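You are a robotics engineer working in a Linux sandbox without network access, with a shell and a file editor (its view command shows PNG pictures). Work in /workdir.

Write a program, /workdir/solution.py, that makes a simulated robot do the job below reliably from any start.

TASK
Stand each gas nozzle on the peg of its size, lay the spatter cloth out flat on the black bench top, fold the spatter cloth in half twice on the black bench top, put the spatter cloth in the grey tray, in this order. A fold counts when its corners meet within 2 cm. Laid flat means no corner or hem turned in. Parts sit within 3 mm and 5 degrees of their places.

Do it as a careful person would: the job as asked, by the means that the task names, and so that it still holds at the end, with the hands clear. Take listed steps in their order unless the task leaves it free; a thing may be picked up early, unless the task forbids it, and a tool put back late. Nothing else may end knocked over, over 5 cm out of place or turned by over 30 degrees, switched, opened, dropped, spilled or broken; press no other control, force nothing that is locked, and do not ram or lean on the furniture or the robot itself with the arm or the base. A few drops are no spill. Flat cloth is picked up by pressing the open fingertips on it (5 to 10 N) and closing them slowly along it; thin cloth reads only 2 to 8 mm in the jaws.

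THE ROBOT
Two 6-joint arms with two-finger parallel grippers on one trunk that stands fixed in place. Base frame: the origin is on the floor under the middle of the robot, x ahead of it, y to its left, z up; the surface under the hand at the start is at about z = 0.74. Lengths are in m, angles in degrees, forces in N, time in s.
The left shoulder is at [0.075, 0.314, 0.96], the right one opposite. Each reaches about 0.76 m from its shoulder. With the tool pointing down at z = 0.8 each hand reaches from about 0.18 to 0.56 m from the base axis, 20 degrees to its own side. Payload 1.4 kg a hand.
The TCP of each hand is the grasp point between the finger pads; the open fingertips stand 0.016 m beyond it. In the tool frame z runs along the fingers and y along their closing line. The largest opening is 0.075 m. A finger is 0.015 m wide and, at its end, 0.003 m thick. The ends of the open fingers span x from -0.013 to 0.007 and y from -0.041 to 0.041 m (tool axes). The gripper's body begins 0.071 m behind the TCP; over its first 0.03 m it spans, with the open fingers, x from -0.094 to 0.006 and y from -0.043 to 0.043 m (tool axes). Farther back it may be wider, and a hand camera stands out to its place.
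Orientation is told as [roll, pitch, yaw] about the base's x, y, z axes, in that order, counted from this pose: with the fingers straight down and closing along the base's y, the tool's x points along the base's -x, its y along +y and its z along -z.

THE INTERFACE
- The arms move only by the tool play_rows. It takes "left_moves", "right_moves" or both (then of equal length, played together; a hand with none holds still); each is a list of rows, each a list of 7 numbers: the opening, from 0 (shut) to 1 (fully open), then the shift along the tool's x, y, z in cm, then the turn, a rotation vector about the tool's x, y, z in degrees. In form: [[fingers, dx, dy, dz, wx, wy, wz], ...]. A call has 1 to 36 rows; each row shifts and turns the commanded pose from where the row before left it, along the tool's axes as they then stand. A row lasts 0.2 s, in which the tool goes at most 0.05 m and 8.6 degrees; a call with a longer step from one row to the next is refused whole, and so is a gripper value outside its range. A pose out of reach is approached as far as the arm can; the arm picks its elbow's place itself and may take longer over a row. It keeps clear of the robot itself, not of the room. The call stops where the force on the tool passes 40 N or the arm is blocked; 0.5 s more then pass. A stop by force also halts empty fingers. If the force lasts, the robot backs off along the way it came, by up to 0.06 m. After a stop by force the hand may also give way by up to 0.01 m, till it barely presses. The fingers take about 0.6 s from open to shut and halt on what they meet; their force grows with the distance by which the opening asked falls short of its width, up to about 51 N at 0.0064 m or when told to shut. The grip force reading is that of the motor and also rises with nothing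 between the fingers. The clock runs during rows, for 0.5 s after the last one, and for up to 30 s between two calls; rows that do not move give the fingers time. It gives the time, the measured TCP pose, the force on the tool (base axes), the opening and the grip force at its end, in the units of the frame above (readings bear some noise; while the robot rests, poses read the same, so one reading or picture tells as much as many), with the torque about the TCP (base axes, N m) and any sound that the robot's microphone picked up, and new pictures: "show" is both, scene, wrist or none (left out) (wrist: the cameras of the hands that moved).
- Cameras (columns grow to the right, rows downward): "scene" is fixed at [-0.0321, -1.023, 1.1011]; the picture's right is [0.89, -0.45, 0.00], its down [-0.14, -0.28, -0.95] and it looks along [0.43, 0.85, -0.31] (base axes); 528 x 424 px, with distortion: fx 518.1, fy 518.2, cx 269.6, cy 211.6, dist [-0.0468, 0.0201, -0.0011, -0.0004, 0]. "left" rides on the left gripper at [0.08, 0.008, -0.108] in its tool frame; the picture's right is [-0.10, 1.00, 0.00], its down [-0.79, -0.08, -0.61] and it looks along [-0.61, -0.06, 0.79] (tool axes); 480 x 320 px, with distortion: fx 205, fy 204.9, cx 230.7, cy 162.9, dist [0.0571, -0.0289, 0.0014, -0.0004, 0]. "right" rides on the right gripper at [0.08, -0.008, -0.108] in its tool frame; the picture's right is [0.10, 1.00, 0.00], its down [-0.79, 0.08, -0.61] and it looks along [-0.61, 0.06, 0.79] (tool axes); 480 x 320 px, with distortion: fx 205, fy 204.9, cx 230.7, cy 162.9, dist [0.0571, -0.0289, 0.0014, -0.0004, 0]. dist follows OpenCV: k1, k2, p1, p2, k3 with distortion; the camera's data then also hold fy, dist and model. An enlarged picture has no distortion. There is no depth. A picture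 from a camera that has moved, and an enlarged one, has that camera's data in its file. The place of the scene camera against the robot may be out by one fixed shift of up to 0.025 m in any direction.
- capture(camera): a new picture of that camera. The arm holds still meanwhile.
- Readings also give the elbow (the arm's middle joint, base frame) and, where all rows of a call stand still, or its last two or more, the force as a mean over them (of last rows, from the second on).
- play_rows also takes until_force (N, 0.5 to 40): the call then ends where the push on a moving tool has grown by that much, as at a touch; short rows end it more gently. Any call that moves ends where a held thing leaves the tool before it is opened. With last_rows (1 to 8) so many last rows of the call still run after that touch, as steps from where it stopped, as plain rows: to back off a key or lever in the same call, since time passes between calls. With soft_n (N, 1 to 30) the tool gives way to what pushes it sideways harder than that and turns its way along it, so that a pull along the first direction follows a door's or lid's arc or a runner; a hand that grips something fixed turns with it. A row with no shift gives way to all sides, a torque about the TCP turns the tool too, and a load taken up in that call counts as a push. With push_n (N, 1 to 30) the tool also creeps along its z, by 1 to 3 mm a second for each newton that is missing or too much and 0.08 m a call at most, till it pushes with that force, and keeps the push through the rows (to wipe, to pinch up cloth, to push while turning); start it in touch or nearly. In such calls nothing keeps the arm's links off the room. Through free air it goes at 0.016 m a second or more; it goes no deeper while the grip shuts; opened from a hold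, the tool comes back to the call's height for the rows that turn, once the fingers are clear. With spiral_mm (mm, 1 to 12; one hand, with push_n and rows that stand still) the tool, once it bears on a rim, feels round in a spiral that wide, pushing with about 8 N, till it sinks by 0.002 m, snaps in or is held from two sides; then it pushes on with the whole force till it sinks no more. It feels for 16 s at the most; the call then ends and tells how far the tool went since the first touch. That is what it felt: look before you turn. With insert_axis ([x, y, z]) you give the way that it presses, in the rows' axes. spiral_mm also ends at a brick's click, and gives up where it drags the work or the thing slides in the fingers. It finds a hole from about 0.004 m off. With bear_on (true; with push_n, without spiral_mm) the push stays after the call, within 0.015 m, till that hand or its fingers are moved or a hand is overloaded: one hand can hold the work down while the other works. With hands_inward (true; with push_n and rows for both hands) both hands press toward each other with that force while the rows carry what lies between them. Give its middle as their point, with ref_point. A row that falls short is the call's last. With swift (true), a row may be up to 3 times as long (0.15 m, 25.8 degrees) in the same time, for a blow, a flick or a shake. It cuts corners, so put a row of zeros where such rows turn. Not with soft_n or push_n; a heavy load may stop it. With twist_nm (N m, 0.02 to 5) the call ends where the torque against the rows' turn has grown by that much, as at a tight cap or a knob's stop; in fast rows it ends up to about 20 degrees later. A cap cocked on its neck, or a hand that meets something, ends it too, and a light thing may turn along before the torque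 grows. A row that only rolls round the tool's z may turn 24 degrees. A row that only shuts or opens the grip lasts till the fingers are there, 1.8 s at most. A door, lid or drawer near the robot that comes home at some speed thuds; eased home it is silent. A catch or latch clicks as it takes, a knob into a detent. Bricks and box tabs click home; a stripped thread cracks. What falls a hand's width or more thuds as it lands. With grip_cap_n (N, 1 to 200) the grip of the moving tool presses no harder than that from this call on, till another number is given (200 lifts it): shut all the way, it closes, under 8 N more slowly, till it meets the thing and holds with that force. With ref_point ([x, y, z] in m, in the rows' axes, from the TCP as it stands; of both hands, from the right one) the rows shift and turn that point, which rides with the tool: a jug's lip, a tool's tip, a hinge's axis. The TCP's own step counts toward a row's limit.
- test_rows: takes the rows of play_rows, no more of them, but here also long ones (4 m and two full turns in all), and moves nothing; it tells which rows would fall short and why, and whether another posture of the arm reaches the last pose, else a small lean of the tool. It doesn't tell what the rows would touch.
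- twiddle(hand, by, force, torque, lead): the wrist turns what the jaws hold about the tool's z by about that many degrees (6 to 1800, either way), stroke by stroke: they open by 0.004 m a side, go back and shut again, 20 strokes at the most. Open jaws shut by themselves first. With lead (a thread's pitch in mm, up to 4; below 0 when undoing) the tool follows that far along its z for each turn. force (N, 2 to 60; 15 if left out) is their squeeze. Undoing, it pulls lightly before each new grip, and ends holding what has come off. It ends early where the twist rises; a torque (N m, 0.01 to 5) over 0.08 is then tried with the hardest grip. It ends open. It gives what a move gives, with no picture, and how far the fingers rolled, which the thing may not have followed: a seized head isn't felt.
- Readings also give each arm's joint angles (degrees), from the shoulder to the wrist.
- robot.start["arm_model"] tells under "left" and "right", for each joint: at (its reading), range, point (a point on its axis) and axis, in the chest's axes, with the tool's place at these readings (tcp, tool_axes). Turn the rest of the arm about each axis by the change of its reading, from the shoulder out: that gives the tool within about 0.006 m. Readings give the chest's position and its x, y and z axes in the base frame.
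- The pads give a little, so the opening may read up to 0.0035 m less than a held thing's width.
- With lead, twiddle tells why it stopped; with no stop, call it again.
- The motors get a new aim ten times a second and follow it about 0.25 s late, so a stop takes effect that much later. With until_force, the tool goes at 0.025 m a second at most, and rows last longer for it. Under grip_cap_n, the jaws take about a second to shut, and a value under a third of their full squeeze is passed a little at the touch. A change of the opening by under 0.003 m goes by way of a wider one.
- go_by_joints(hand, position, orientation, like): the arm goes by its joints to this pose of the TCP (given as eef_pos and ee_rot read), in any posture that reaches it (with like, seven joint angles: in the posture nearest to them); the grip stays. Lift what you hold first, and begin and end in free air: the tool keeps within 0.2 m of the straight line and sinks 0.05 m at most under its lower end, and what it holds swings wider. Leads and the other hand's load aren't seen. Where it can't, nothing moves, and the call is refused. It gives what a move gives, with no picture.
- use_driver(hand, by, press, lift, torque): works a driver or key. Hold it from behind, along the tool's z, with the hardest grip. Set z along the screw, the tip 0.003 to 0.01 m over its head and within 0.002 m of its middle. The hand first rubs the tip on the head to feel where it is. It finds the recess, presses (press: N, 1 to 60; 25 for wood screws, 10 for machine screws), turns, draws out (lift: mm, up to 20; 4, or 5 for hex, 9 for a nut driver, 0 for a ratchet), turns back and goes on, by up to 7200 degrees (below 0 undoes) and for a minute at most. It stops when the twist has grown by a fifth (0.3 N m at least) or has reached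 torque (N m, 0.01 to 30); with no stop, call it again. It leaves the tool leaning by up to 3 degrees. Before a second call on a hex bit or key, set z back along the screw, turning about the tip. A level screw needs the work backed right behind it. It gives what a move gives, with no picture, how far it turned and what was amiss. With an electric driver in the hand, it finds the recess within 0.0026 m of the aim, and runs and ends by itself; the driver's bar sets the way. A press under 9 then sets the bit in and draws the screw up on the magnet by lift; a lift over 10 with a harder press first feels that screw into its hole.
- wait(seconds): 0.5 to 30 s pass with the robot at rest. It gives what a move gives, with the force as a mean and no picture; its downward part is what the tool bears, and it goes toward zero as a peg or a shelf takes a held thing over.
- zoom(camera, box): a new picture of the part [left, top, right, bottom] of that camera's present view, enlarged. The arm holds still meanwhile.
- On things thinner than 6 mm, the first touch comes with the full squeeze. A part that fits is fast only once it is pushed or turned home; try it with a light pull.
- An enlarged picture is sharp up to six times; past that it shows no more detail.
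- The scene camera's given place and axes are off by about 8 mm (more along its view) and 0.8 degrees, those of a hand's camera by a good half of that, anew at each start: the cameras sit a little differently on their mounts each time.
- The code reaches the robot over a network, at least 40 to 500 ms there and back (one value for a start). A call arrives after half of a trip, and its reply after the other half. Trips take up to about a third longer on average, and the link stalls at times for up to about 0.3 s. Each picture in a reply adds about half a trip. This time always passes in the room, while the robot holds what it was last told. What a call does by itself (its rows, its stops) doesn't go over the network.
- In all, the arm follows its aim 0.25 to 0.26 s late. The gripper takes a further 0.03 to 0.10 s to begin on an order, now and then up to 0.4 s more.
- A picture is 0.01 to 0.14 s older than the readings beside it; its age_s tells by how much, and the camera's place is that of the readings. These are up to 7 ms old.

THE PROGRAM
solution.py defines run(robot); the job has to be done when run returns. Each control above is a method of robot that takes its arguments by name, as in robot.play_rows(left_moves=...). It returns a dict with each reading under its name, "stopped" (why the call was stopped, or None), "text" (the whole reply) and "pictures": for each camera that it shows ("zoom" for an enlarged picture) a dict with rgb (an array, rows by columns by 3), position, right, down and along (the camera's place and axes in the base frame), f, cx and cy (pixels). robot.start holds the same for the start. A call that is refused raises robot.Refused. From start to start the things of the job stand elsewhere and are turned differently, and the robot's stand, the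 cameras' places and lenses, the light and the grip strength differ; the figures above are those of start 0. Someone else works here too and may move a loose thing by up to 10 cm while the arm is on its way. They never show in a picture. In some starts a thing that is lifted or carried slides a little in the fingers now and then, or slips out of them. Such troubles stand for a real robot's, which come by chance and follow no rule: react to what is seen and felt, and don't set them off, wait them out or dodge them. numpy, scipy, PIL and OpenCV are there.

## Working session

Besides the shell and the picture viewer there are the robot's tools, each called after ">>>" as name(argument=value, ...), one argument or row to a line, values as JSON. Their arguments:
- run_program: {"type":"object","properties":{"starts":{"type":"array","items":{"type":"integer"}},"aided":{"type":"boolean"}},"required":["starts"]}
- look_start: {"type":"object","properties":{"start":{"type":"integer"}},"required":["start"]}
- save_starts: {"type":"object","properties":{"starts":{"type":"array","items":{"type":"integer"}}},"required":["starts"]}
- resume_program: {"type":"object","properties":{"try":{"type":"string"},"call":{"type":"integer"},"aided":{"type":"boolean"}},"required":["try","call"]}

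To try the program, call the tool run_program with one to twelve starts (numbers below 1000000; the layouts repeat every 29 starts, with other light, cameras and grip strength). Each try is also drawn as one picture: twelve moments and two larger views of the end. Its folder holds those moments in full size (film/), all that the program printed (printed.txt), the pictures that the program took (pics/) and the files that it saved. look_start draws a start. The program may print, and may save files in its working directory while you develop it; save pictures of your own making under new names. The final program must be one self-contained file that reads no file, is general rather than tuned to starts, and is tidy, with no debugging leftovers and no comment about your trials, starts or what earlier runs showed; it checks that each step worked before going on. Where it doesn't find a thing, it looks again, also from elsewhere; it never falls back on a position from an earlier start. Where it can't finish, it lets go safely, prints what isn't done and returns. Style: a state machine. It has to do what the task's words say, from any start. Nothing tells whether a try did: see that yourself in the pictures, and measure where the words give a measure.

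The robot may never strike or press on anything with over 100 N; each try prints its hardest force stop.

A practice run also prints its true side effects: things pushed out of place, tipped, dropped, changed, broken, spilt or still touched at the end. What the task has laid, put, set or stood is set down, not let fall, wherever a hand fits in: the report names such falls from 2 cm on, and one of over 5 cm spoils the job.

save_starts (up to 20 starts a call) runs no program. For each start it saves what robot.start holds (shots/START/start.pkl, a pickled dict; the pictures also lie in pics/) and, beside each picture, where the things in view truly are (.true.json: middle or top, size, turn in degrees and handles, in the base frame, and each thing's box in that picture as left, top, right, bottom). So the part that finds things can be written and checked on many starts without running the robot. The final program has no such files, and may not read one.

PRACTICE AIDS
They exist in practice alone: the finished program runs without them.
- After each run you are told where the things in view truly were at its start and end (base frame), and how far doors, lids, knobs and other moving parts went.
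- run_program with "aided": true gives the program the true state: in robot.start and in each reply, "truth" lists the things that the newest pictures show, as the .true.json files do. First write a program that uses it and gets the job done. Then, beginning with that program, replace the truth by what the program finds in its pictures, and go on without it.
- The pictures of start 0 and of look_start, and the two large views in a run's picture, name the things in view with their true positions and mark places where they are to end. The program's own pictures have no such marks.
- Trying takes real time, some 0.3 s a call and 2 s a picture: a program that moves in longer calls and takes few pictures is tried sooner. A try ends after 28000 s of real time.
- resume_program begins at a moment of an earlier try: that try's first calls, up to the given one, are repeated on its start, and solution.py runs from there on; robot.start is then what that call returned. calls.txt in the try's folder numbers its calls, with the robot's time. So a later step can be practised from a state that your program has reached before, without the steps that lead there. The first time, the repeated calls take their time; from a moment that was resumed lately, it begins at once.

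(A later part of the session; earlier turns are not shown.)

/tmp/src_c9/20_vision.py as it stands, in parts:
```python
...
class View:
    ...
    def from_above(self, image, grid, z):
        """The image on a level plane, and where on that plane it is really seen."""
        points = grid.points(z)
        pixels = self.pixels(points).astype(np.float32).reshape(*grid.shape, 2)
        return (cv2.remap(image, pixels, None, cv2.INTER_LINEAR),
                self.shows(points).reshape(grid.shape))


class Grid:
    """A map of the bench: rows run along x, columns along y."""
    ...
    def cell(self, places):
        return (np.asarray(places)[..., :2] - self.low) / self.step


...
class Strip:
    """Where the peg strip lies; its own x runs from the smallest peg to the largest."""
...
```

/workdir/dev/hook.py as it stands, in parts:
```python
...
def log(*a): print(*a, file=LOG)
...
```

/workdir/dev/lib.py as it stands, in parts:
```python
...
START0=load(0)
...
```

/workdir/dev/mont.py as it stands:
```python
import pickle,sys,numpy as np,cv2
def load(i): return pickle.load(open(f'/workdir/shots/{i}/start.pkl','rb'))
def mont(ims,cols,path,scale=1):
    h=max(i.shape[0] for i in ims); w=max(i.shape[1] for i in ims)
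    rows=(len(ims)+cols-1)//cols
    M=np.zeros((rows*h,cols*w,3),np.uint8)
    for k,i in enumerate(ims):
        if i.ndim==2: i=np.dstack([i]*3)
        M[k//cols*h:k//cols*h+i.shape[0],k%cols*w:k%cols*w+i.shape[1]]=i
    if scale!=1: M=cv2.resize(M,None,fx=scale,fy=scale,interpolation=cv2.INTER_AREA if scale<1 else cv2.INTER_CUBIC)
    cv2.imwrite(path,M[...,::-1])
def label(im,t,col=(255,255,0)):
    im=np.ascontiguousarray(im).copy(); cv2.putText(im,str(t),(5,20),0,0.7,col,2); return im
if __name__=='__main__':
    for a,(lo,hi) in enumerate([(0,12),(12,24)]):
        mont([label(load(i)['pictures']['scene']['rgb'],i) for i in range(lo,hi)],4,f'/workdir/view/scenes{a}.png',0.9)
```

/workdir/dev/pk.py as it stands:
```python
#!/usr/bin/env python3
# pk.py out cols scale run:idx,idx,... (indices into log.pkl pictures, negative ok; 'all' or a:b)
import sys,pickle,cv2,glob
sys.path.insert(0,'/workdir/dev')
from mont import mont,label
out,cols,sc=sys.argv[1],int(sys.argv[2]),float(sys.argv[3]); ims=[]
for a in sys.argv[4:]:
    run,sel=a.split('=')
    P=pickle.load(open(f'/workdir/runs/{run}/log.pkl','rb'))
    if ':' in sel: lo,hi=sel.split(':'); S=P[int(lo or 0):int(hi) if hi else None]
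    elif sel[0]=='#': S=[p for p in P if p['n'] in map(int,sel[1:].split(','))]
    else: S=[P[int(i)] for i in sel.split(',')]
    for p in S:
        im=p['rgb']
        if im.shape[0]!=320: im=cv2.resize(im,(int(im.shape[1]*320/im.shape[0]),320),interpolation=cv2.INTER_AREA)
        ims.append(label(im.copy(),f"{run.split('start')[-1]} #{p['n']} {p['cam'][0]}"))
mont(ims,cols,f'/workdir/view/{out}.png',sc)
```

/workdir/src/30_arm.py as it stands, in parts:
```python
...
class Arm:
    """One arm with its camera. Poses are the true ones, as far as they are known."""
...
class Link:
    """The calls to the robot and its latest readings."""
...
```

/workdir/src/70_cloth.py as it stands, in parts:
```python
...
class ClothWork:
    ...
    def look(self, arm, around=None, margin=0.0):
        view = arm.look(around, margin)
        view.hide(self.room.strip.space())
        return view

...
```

View /workdir/view/a.png

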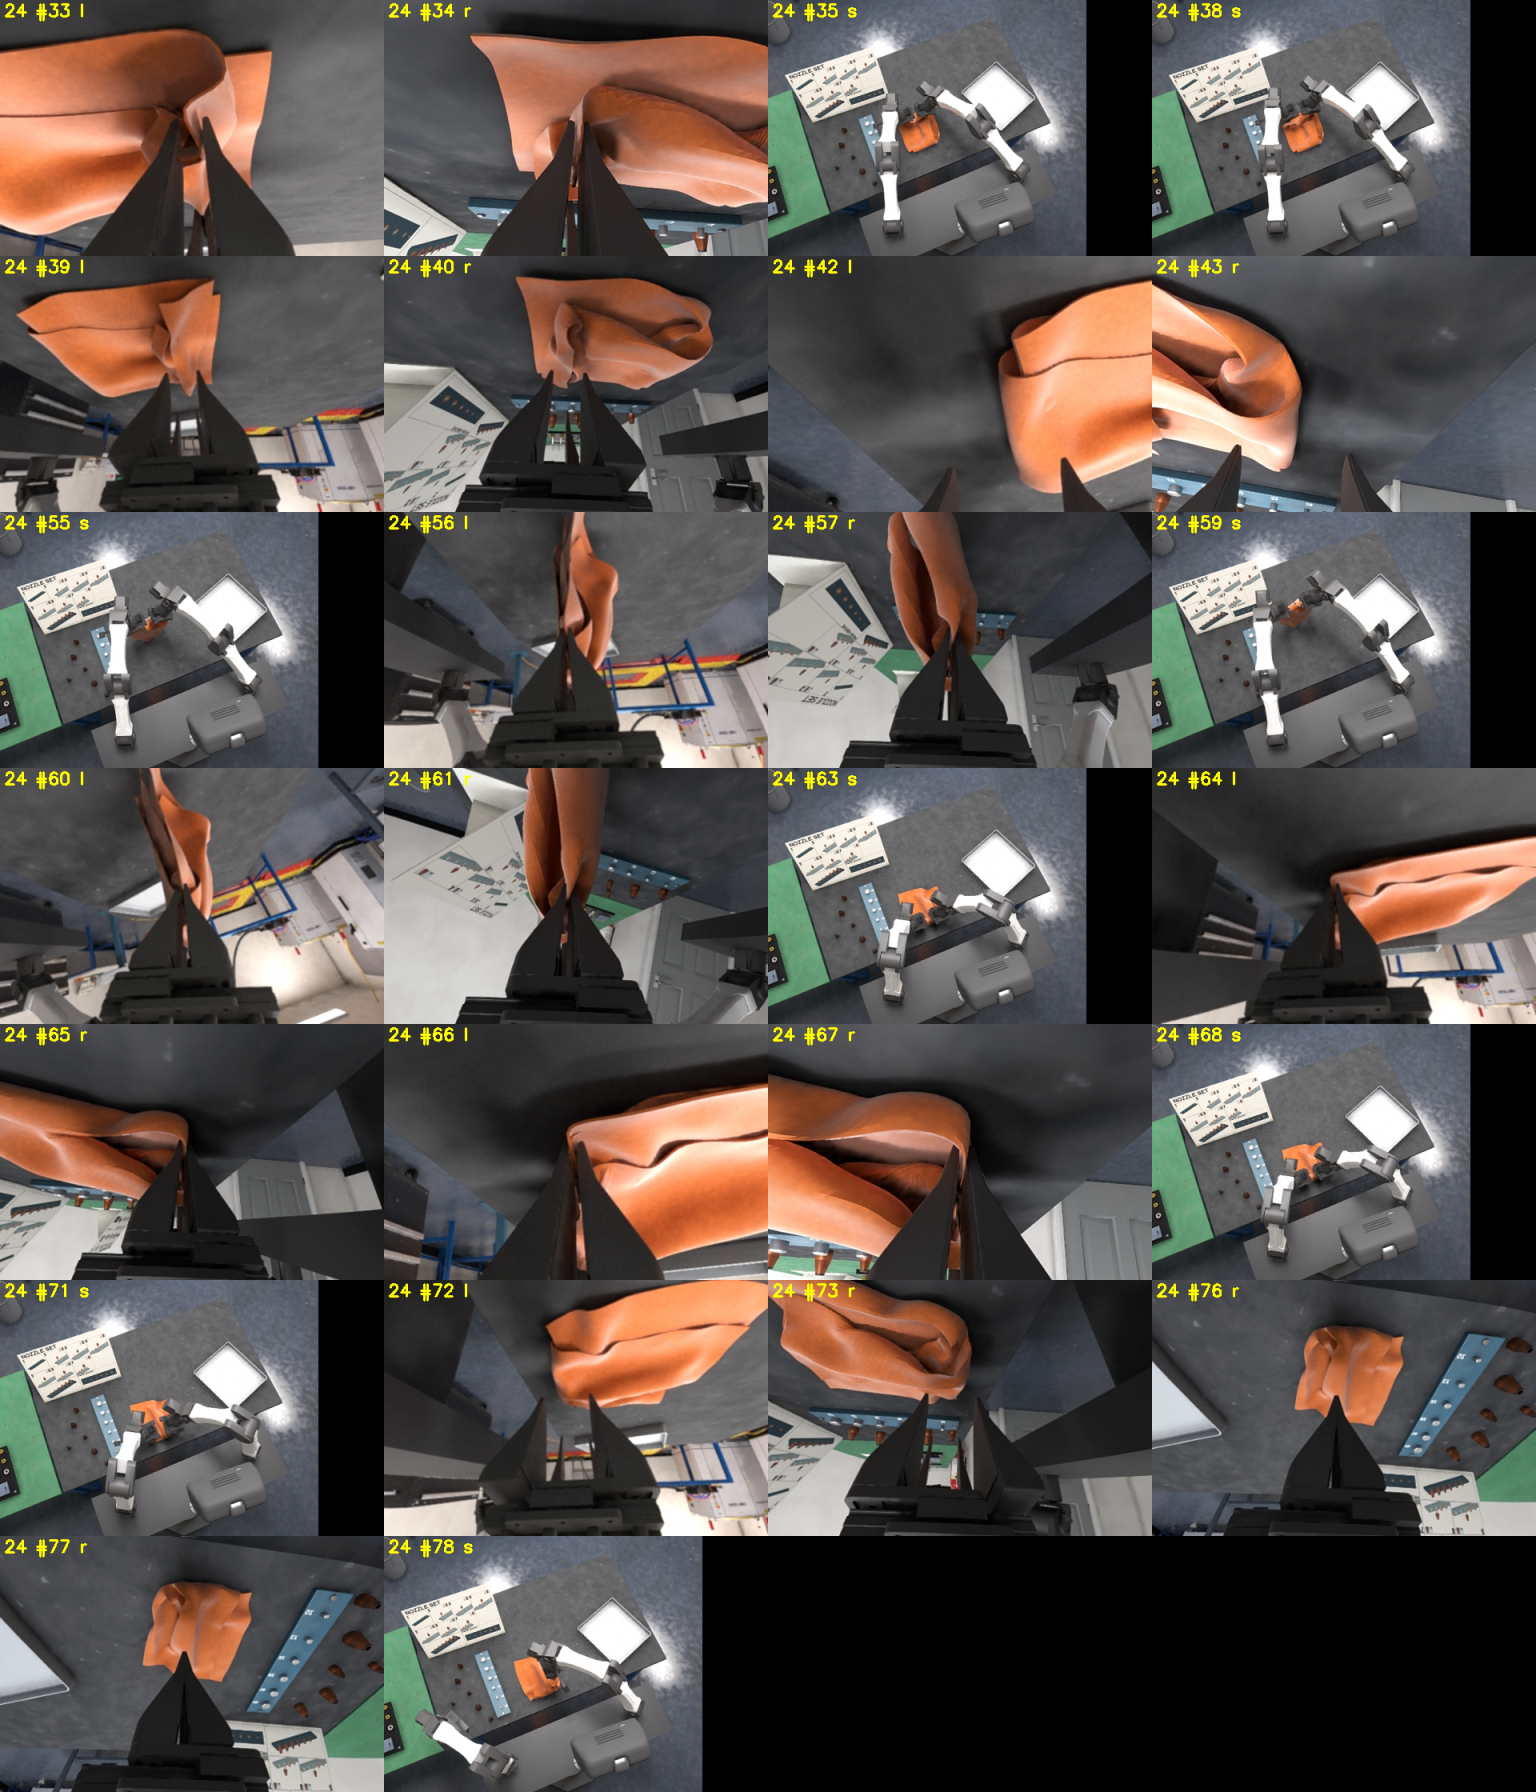

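```bash
cd /workdir; for s in 2 9 6 5; do echo == $s; awk '/held \[/{f=1} f&&/play_rows/{print}' runs/069_start$s/log.txt | head -14 | sed -E "s/ play_rows \{'(.)[a-z_]*': ([0-9]+)[^|]*/ \1\2 /; s/t=[0-9.]+//" | cut -c1-125 | sed -n '4,13p'; done; python dev/pk.py a 4 .8 069_start6=#214,215,219,220,224,225,228,229,232,233,236,237 069_start9=#215,216,220,221,224,225,228,229
```

```text
== 2
#201  r12 | r [0.386, 0.0494, 0.8394] [0.6, -31.2, 72.1] F[-1.5, -2.0, 0.7] w0.0 38.6
#204  r5 | r [0.3858, 0.0516, 0.7733] [1.2, -30.5, 71.3] F[1.6, 0.8, -0.1] w0.0 38.2
#207  r1 | r [0.3827, 0.0494, 0.77] [1.1, -30.0, 71.3] F[0.3, 0.4, 1.2] w0.0 38.5
#210  r7 | r [0.3775, 0.0443, 0.7579] [1.6, -28.6, 71.2] F[-0.4, -1.7, 10.0] w0.0 38.6
#213  l3 | l [0.5083, 0.0426, 0.7712] [0.6, -28.2, -107.4] F[-1.2, 0.6, 0.0] w0.0118 0.6
#214  l4 | l [0.5273, 0.035, 0.7654] [2.4, -28.3, -108.2] F[2.1, -0.4, 0.2] w0.0118 0.3
#218  l5 | l [0.5449, 0.0307, 0.7649] [7.1, -29.2, -110.2] F[-5.6, 1.5, 0.7] w0.0122 1.6
#222  l8 | l [0.5693, 0.0184, 0.7642] [12.0, -31.5, -112.6] F[0.2, -0.5, 2.0] w0.0124 3.9
#226  l5 | l [0.5607, 0.0262, 0.8271] [18.4, -31.3, -115.8] F[2.0, -0.5, -1.1] w0.0124 2.8
#230  r3 | r [0.3901, 0.0464, 0.7613] [-0.9, -30.0, 71.7] F[2.7, 0.7, -0.8] w0.0 38.9
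== 9
#204  r12 | r [0.4391, 0.058, 0.8368] [-0.2, -30.6, 86.2] F[-3.2, -2.8, 0.4] w0.0 44.9
#207  r5 | r [0.4372, 0.0575, 0.7701] [0.8, -29.7, 85.8] F[-3.6, -2.3, 0.8] w0.0 44.7
#210  r1 | r [0.4349, 0.057, 0.7667] [1.4, -29.2, 85.1] F[-1.4, -0.4, 0.9] w0.0 44.5
#213  r7 | r [0.4321, 0.0541, 0.7571] [1.8, -28.1, 84.6] F[-1.1, -2.6, 9.9] w0.0 44.8
#216  l3 | l [0.5535, 0.0759, 0.7661] [2.8, -30.4, -99.7] F[0.0, -0.4, 3.1] w0.006 0.0
#217  l5 | l [0.5643, 0.0748, 0.7658] [5.3, -31.7, -100.8] F[-5.3, 0.5, 2.4] w0.0064 1.0
#221  l7 | l [0.6037, 0.0712, 0.7636] [16.4, -32.5, -106.6] F[-8.7, 2.1, 2.3] w0.0032 31.5
#225  l6 | l [0.6286, 0.0665, 0.7613] [20.7, -33.4, -109.2] F[-6.4, 0.7, 2.0] w0.0032 33.8
#229  l5 | l [0.6214, 0.0725, 0.8243] [22.4, -32.4, -109.7] F[-3.5, 0.4, -2.2] w0.0064 2.5
#233  r3 | r [0.4459, 0.0569, 0.7599] [-1.2, -29.0, 85.7] F[-1.4, -1.7, 0.7] w0.0 44.3
== 6
#208  r12 | r [0.4281, 0.0857, 0.8442] [-3.1, -33.9, 93.2] F[-2.8, -2.9, -0.8] w0.0 38.2
#211  r5 | r [0.4296, 0.0887, 0.7829] [-2.1, -32.8, 92.0] F[-3.0, -3.1, 0.9] w0.0 38.3
#214  r1 | r [0.4297, 0.0889, 0.7789] [-2.1, -32.7, 92.0] F[2.1, -0.1, 1.0] w0.0 39.2
#217  r7 | r [0.4251, 0.0835, 0.7635] [-0.3, -31.4, 90.6] F[0.1, -0.1, 10.4] w0.0 38.5
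#220  l3 | l [0.548, 0.1028, 0.7682] [-0.6, -28.5, -90.9] F[-2.5, -0.3, 0.9] w0.0116 0.1
#221  l5 | l [0.5719, 0.1023, 0.7662] [2.0, -29.6, -91.9] F[-4.6, 0.8, 0.8] w0.0116 0.0
#225  l5 | l [0.5968, 0.1044, 0.7596] [8.5, -30.7, -94.9] F[-4.7, 1.0, 0.6] w0.0116 0.0
#229  l7 | l [0.6322, 0.1051, 0.762] [19.1, -32.5, -100.4] F[2.8, -0.3, 0.2] w0.0116 0.0
#233  l5 | l [0.6303, 0.1055, 0.8449] [22.0, -32.9, -102.0] F[-2.8, 0.4, -0.2] w0.0116 0.1
#237  r3 | r [0.4265, 0.085, 0.767] [-0.5, -31.8, 90.9] F[-0.1, -1.8, 0.7] w0.0 38.1
== 5
#399  r12 | r [0.4184, 0.0193, 0.8403] [-0.9, -30.8, 92.4] F[-4.0, -2.4, -0.2] w0.0 38.5
#402  r5 | r [0.4223, 0.0248, 0.7791] [-0.9, -30.8, 92.4] F[-0.3, -0.1, -0.1] w0.0 38.1
#405  r1 | r [0.4201, 0.0232, 0.7759] [-0.6, -30.7, 92.2] F[0.8, 1.2, 1.4] w0.0 37.8
#408  r7 | r [0.4133, 0.0172, 0.7613] [0.8, -29.5, 91.1] F[-0.7, -1.3, 10.0] w0.0 38.9
#411  l3 | l [0.5372, 0.0493, 0.767] [-0.2, -26.5, -88.1] F[-0.5, 0.1, 0.7] w0.008 0.1
#412  l5 | l [0.5592, 0.05, 0.7681] [1.9, -27.1, -89.0] F[-0.3, 0.6, -0.4] w0.008 0.0
#416  l5 | l [0.5878, 0.053, 0.766] [8.3, -30.0, -92.2] F[-6.1, 1.5, 0.9] w0.008 0.1
#420  l6 | l [0.6204, 0.055, 0.7591] [18.2, -32.7, -97.2] F[-3.2, 1.7, 0.9] w0.008 0.1
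#424  l5 | l [0.6189, 0.0564, 0.8388] [20.5, -33.5, -98.5] F[1.5, -1.3, -0.8] w0.008 0.2
#428  r3 | r [0.4148, 0.0185, 0.7644] [0.8, -29.8, 91.2] F[1.0, 0.2, 0.8] w0.0 38.5
```

View /workdir/view/a.png

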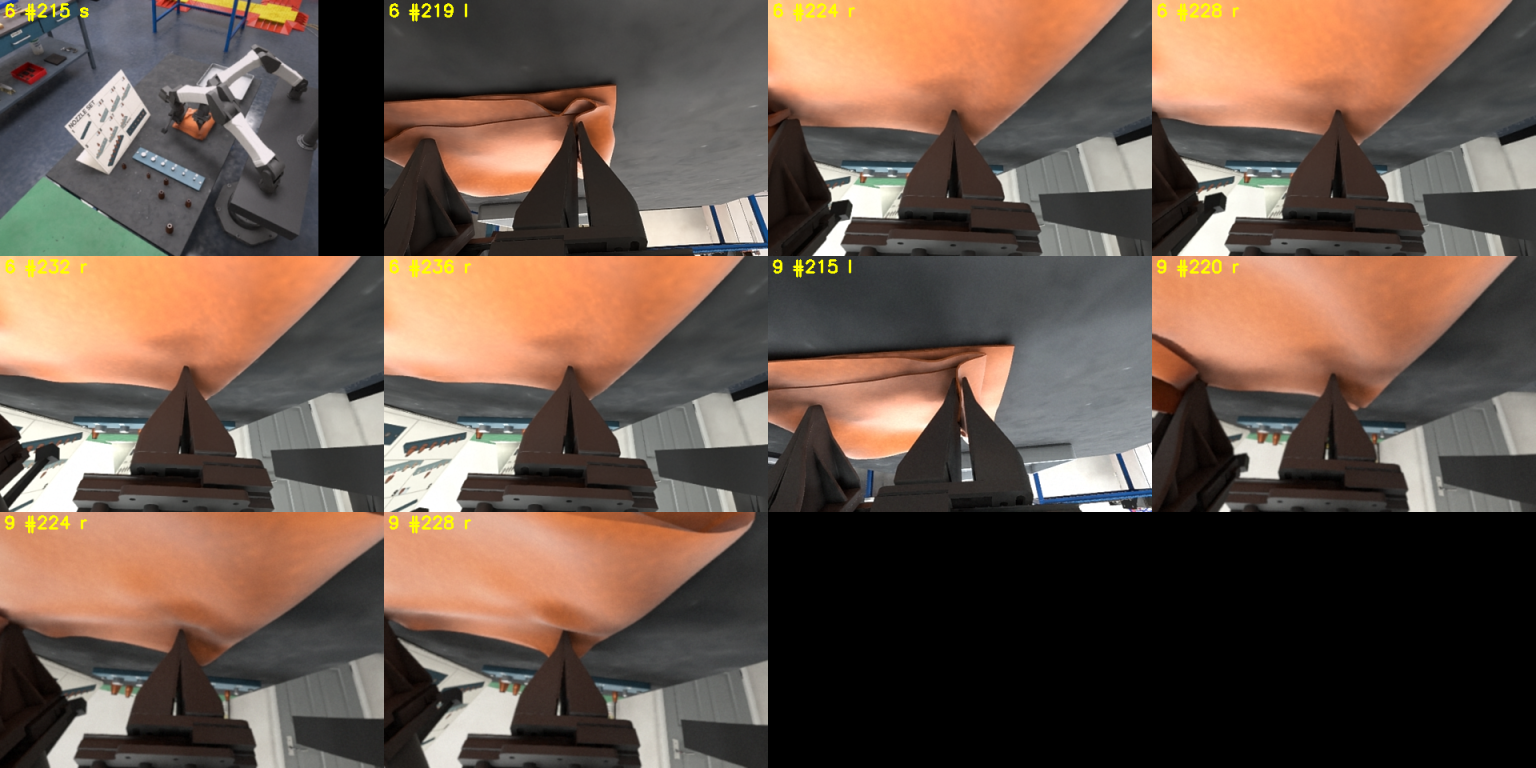

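```bash
cd /workdir; sed -n '/^class View/,/^class Grid/p' src/20_vision.py | head -120; cat dev/lib.py | head -20
```

```text
class View:
    """An undistorted picture with the place (p) and axes (R) of its camera."""

    def __init__(self, picture):
        self.f = float(picture['f'])
        self.centre = np.array([picture['cx'], picture['cy']], float)
        self.p = np.array(picture['position'], float)
        axes = np.array([picture['right'], picture['down'], picture['along']]).T
        self.R = Rotation.from_matrix(axes).as_matrix()
        self.rgb = np.ascontiguousarray(picture['rgb'])
        self.size = np.array(self.rgb.shape[1::-1])
        if 'dist' in picture:
            ideal = np.array([[self.f, 0, self.centre[0]], [0, self.f, self.centre[1]], [0, 0, 1]])
            real = ideal.copy()
            real[1, 1] = picture.get('fy', self.f)
            maps = cv2.initUndistortRectifyMap(real, np.array(picture['dist'], float), None, ideal,
                                               tuple(self.size), cv2.CV_32FC1)
            self.rgb = cv2.remap(self.rgb, *maps, cv2.INTER_CUBIC, borderMode=cv2.BORDER_REPLICATE)
        red, green, blue = cv2.split(cv2.GaussianBlur(self.rgb.astype(np.float32), (0, 0), 0.8))
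        warmth = (red - blue) / (red + blue + 20)
        self.light = np.log(red + green + blue + 30)
        grey = (np.abs(warmth) < 0.2) & (self.light < 6.1)
        self.warmth = warmth - (np.median(warmth[grey]) if grey.sum() > 2000 else 0.0)
        self.redness = (red - green) / (red + green + 20)
        self.hidden = np.zeros(self.light.shape, np.uint8)

    def local(self, points):
        return (np.atleast_2d(points) - self.p) @ self.R

    def flatten(self, local):
        return self.f * local[:, :2] / np.maximum(local[:, 2:], 1e-3) + self.centre

    def pixels(self, points):
        return self.flatten(self.local(points))

    def on_plane(self, pixels, z):
        pixels = np.atleast_2d(pixels)
        rays = np.c_[(pixels - self.centre) / self.f, np.ones(len(pixels))] @ self.R.T
        return self.p + rays * (z - self.p[2]) / np.minimum(rays[:, 2:], -1e-3)

    def shows(self, points, margin=2):
        pixels = self.pixels(points)
        inside = ((pixels >= margin) & (pixels < self.size - 1 - margin)).all(1)
        cells = pixels[inside].round().astype(int)
        inside[inside] = self.hidden[cells[:, 1], cells[:, 0]] == 0
        return inside

    def hide(self, body):
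        """Marks what a convex body covers."""
        ahead = body[self.local(body)[:, 2] > 0.005]
        if len(ahead) > 2:
            pixels = np.clip(self.pixels(ahead), -20000, 20000).round().astype(np.int32)
            cv2.fillConvexPoly(self.hidden, cv2.convexHull(pixels), 1)

    def pale(self):
        """How much lighter than the bench top each pixel is, and which ones have no colour."""
        plain = (np.abs(self.warmth) < 0.07) & (self.hidden == 0)
        bench = np.percentile(self.light[plain], 35) if plain.any() else np.inf
        return self.light - bench, plain

    def from_above(self, image, grid, z):
        """The image on a level plane, and where on that plane it is really seen."""
        points = grid.points(z)
        pixels = self.pixels(points).astype(np.float32).reshape(*grid.shape, 2)
        return (cv2.remap(image, pixels, None, cv2.INTER_LINEAR),
                self.shows(points).reshape(grid.shape))


class Grid:
import glob, pickle, sys, os
sys.path.insert(0,'/workdir/dev')
for f in sorted(glob.glob('/workdir/src/*.py')): exec(compile(open(f).read(), f, 'exec'))
from mont import load, mont, label
np.set_printoptions(precision=4, suppress=True, linewidth=200)
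START0=load(0)
def chain(h): return Chain(START0['arm_model'][h], np.array(START0['chest position']))
```

```bash
cd /workdir; cat > dev/top.py <<'E'
# top.py out cols run=#n,n ... : rectified views with true corners
import sys; exec(open('/workdir/dev/lib.py').read())
import re
class Fake:
    def __init__(s, P): s.P = P; s.start = dict(START0, **P[0]['state']); s.start['arm_model'] = START0['arm_model']
def rig(run):
    P = pickle.load(open(f'/workdir/runs/{run}/log.pkl', 'rb')); k = int(run.split('start')[-1])
    cal = glob.glob(f'/workdir/runs/{run}/cal.pkl') or sorted(glob.glob(f'/workdir/runs/*_start{k}/cal.pkl'))
    cal = pickle.load(open(cal[-1], 'rb')); link = Link(Fake(P)); arms = {}
    for h, off, sh in (('left', cal[0], cal[1]), ('right', cal[2], cal[3])):
        p = next(p for p in P if p['cam'] == h and p['box'] is None); link.reading = p['state']; link.picture = lambda *a, p=p: p
        arms[h] = Arm(link, h); arms[h].offsets, arms[h].shift = off, sh
    def view(p):
        link.reading = p['state']; link.picture = lambda *a: p
        return arms[p['cam']].look()
    return P, view, arms, Strip(*cal[4])
def truth(P, n):
    for p in sorted(P, key=lambda p: abs(p['n'] - n + .1)):
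        for t in p['truth'] or []:
            if 'own_corners' in t: return np.array(t['own_corners'])
if __name__ == '__main__':
    ims = []
    for a in sys.argv[3:]:
        run, sel = a.split('='); P, view, _, _ = rig(run)
        for p in P:
            if p['n'] in map(int, sel[1:].split(',')) and p['cam'] != 'scene':
                v = view(p); K = truth(P, p['n']); y0 = round(K[1, 1] - .23, 2)
                g = Grid((.26, y0), (.68, y0 + .3), .001); im, seen = v.from_above(v.rgb, g, .745); im = im.copy(); im[~seen] //= 4
                for x in np.arange(.3, .68, .05): im[int(g.cell([[x, 0]])[0][0]), ::4] = 255
                for i, q in enumerate(K): cv2.circle(im, tuple(g.cell(q[None, :2])[0][::-1].round().astype(int).tolist()), 3, [(255,0,0),(0,255,0),(0,255,255),(255,0,255)][i], -1)
                ims.append(label(np.ascontiguousarray(im[::-1, ::-1]), f"{run.split('start')[-1]} #{p['n']} {p['cam'][0]}"))
    mont(ims, int(sys.argv[2]), f'/workdir/view/{sys.argv[1]}.png', 1)
E
python - <<'E'
import pickle
for s in (2,9,6,5):
    P=pickle.load(open(f'/workdir/runs/069_start{s}/log.pkl','rb')); n={2:193,9:196,6:200,5:391}[s]
    print(s,[(p['n'],p['cam'][0]+('z' if p['box'] else '')) for p in P if n-16<p['n']<n+50 and p['cam']!='scene'])
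E
```

```text
2 [(183, 'l'), (184, 'r'), (187, 'l'), (188, 'r'), (192, 'lz'), (193, 'rz'), (196, 'lz'), (200, 'lz'), (203, 'lz'), (206, 'lz'), (209, 'lz'), (212, 'lz'), (216, 'lz'), (217, 'r'), (220, 'lz'), (221, 'r'), (224, 'lz'), (225, 'r'), (228, 'lz'), (229, 'r'), (233, 'lz'), (241, 'r'), (242, 'r')]
9 [(186, 'l'), (187, 'r'), (190, 'l'), (191, 'r'), (195, 'lz'), (196, 'rz'), (199, 'lz'), (203, 'lz'), (206, 'lz'), (209, 'lz'), (212, 'lz'), (215, 'lz'), (219, 'lz'), (220, 'r'), (223, 'lz'), (224, 'r'), (227, 'lz'), (228, 'r'), (231, 'lz'), (232, 'r'), (236, 'lz'), (240, 'r'), (241, 'r')]
6 [(190, 'l'), (191, 'r'), (194, 'l'), (195, 'r'), (199, 'lz'), (200, 'rz'), (203, 'lz'), (207, 'lz'), (210, 'lz'), (213, 'lz'), (216, 'lz'), (219, 'lz'), (223, 'lz'), (224, 'r'), (227, 'lz'), (228, 'r'), (231, 'lz'), (232, 'r'), (235, 'lz'), (236, 'r'), (240, 'lz'), (244, 'r'), (245, 'r')]
5 [(381, 'l'), (382, 'r'), (385, 'l'), (386, 'r'), (390, 'lz'), (391, 'rz'), (394, 'lz'), (398, 'lz'), (401, 'lz'), (404, 'lz'), (407, 'lz'), (410, 'lz'), (414, 'lz'), (415, 'r'), (418, 'lz'), (419, 'r'), (422, 'lz'), (423, 'r'), (426, 'lz'), (427, 'r'), (431, 'lz'), (435, 'r'), (436, 'r'), (438, 'rz')]
```

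```bash
cd /workdir; python dev/top.py a 5 069_start6=#194,195,219,224,244 069_start5=#385,386,410,415,435 069_start9=#190,191,215,220,240; python dev/pk.py b 4 .8 069_start6=#194,195,199,200,223,227,231,244 069_start5=#385,390,391,414,418,422,426,435
```

```text
(no output)
```

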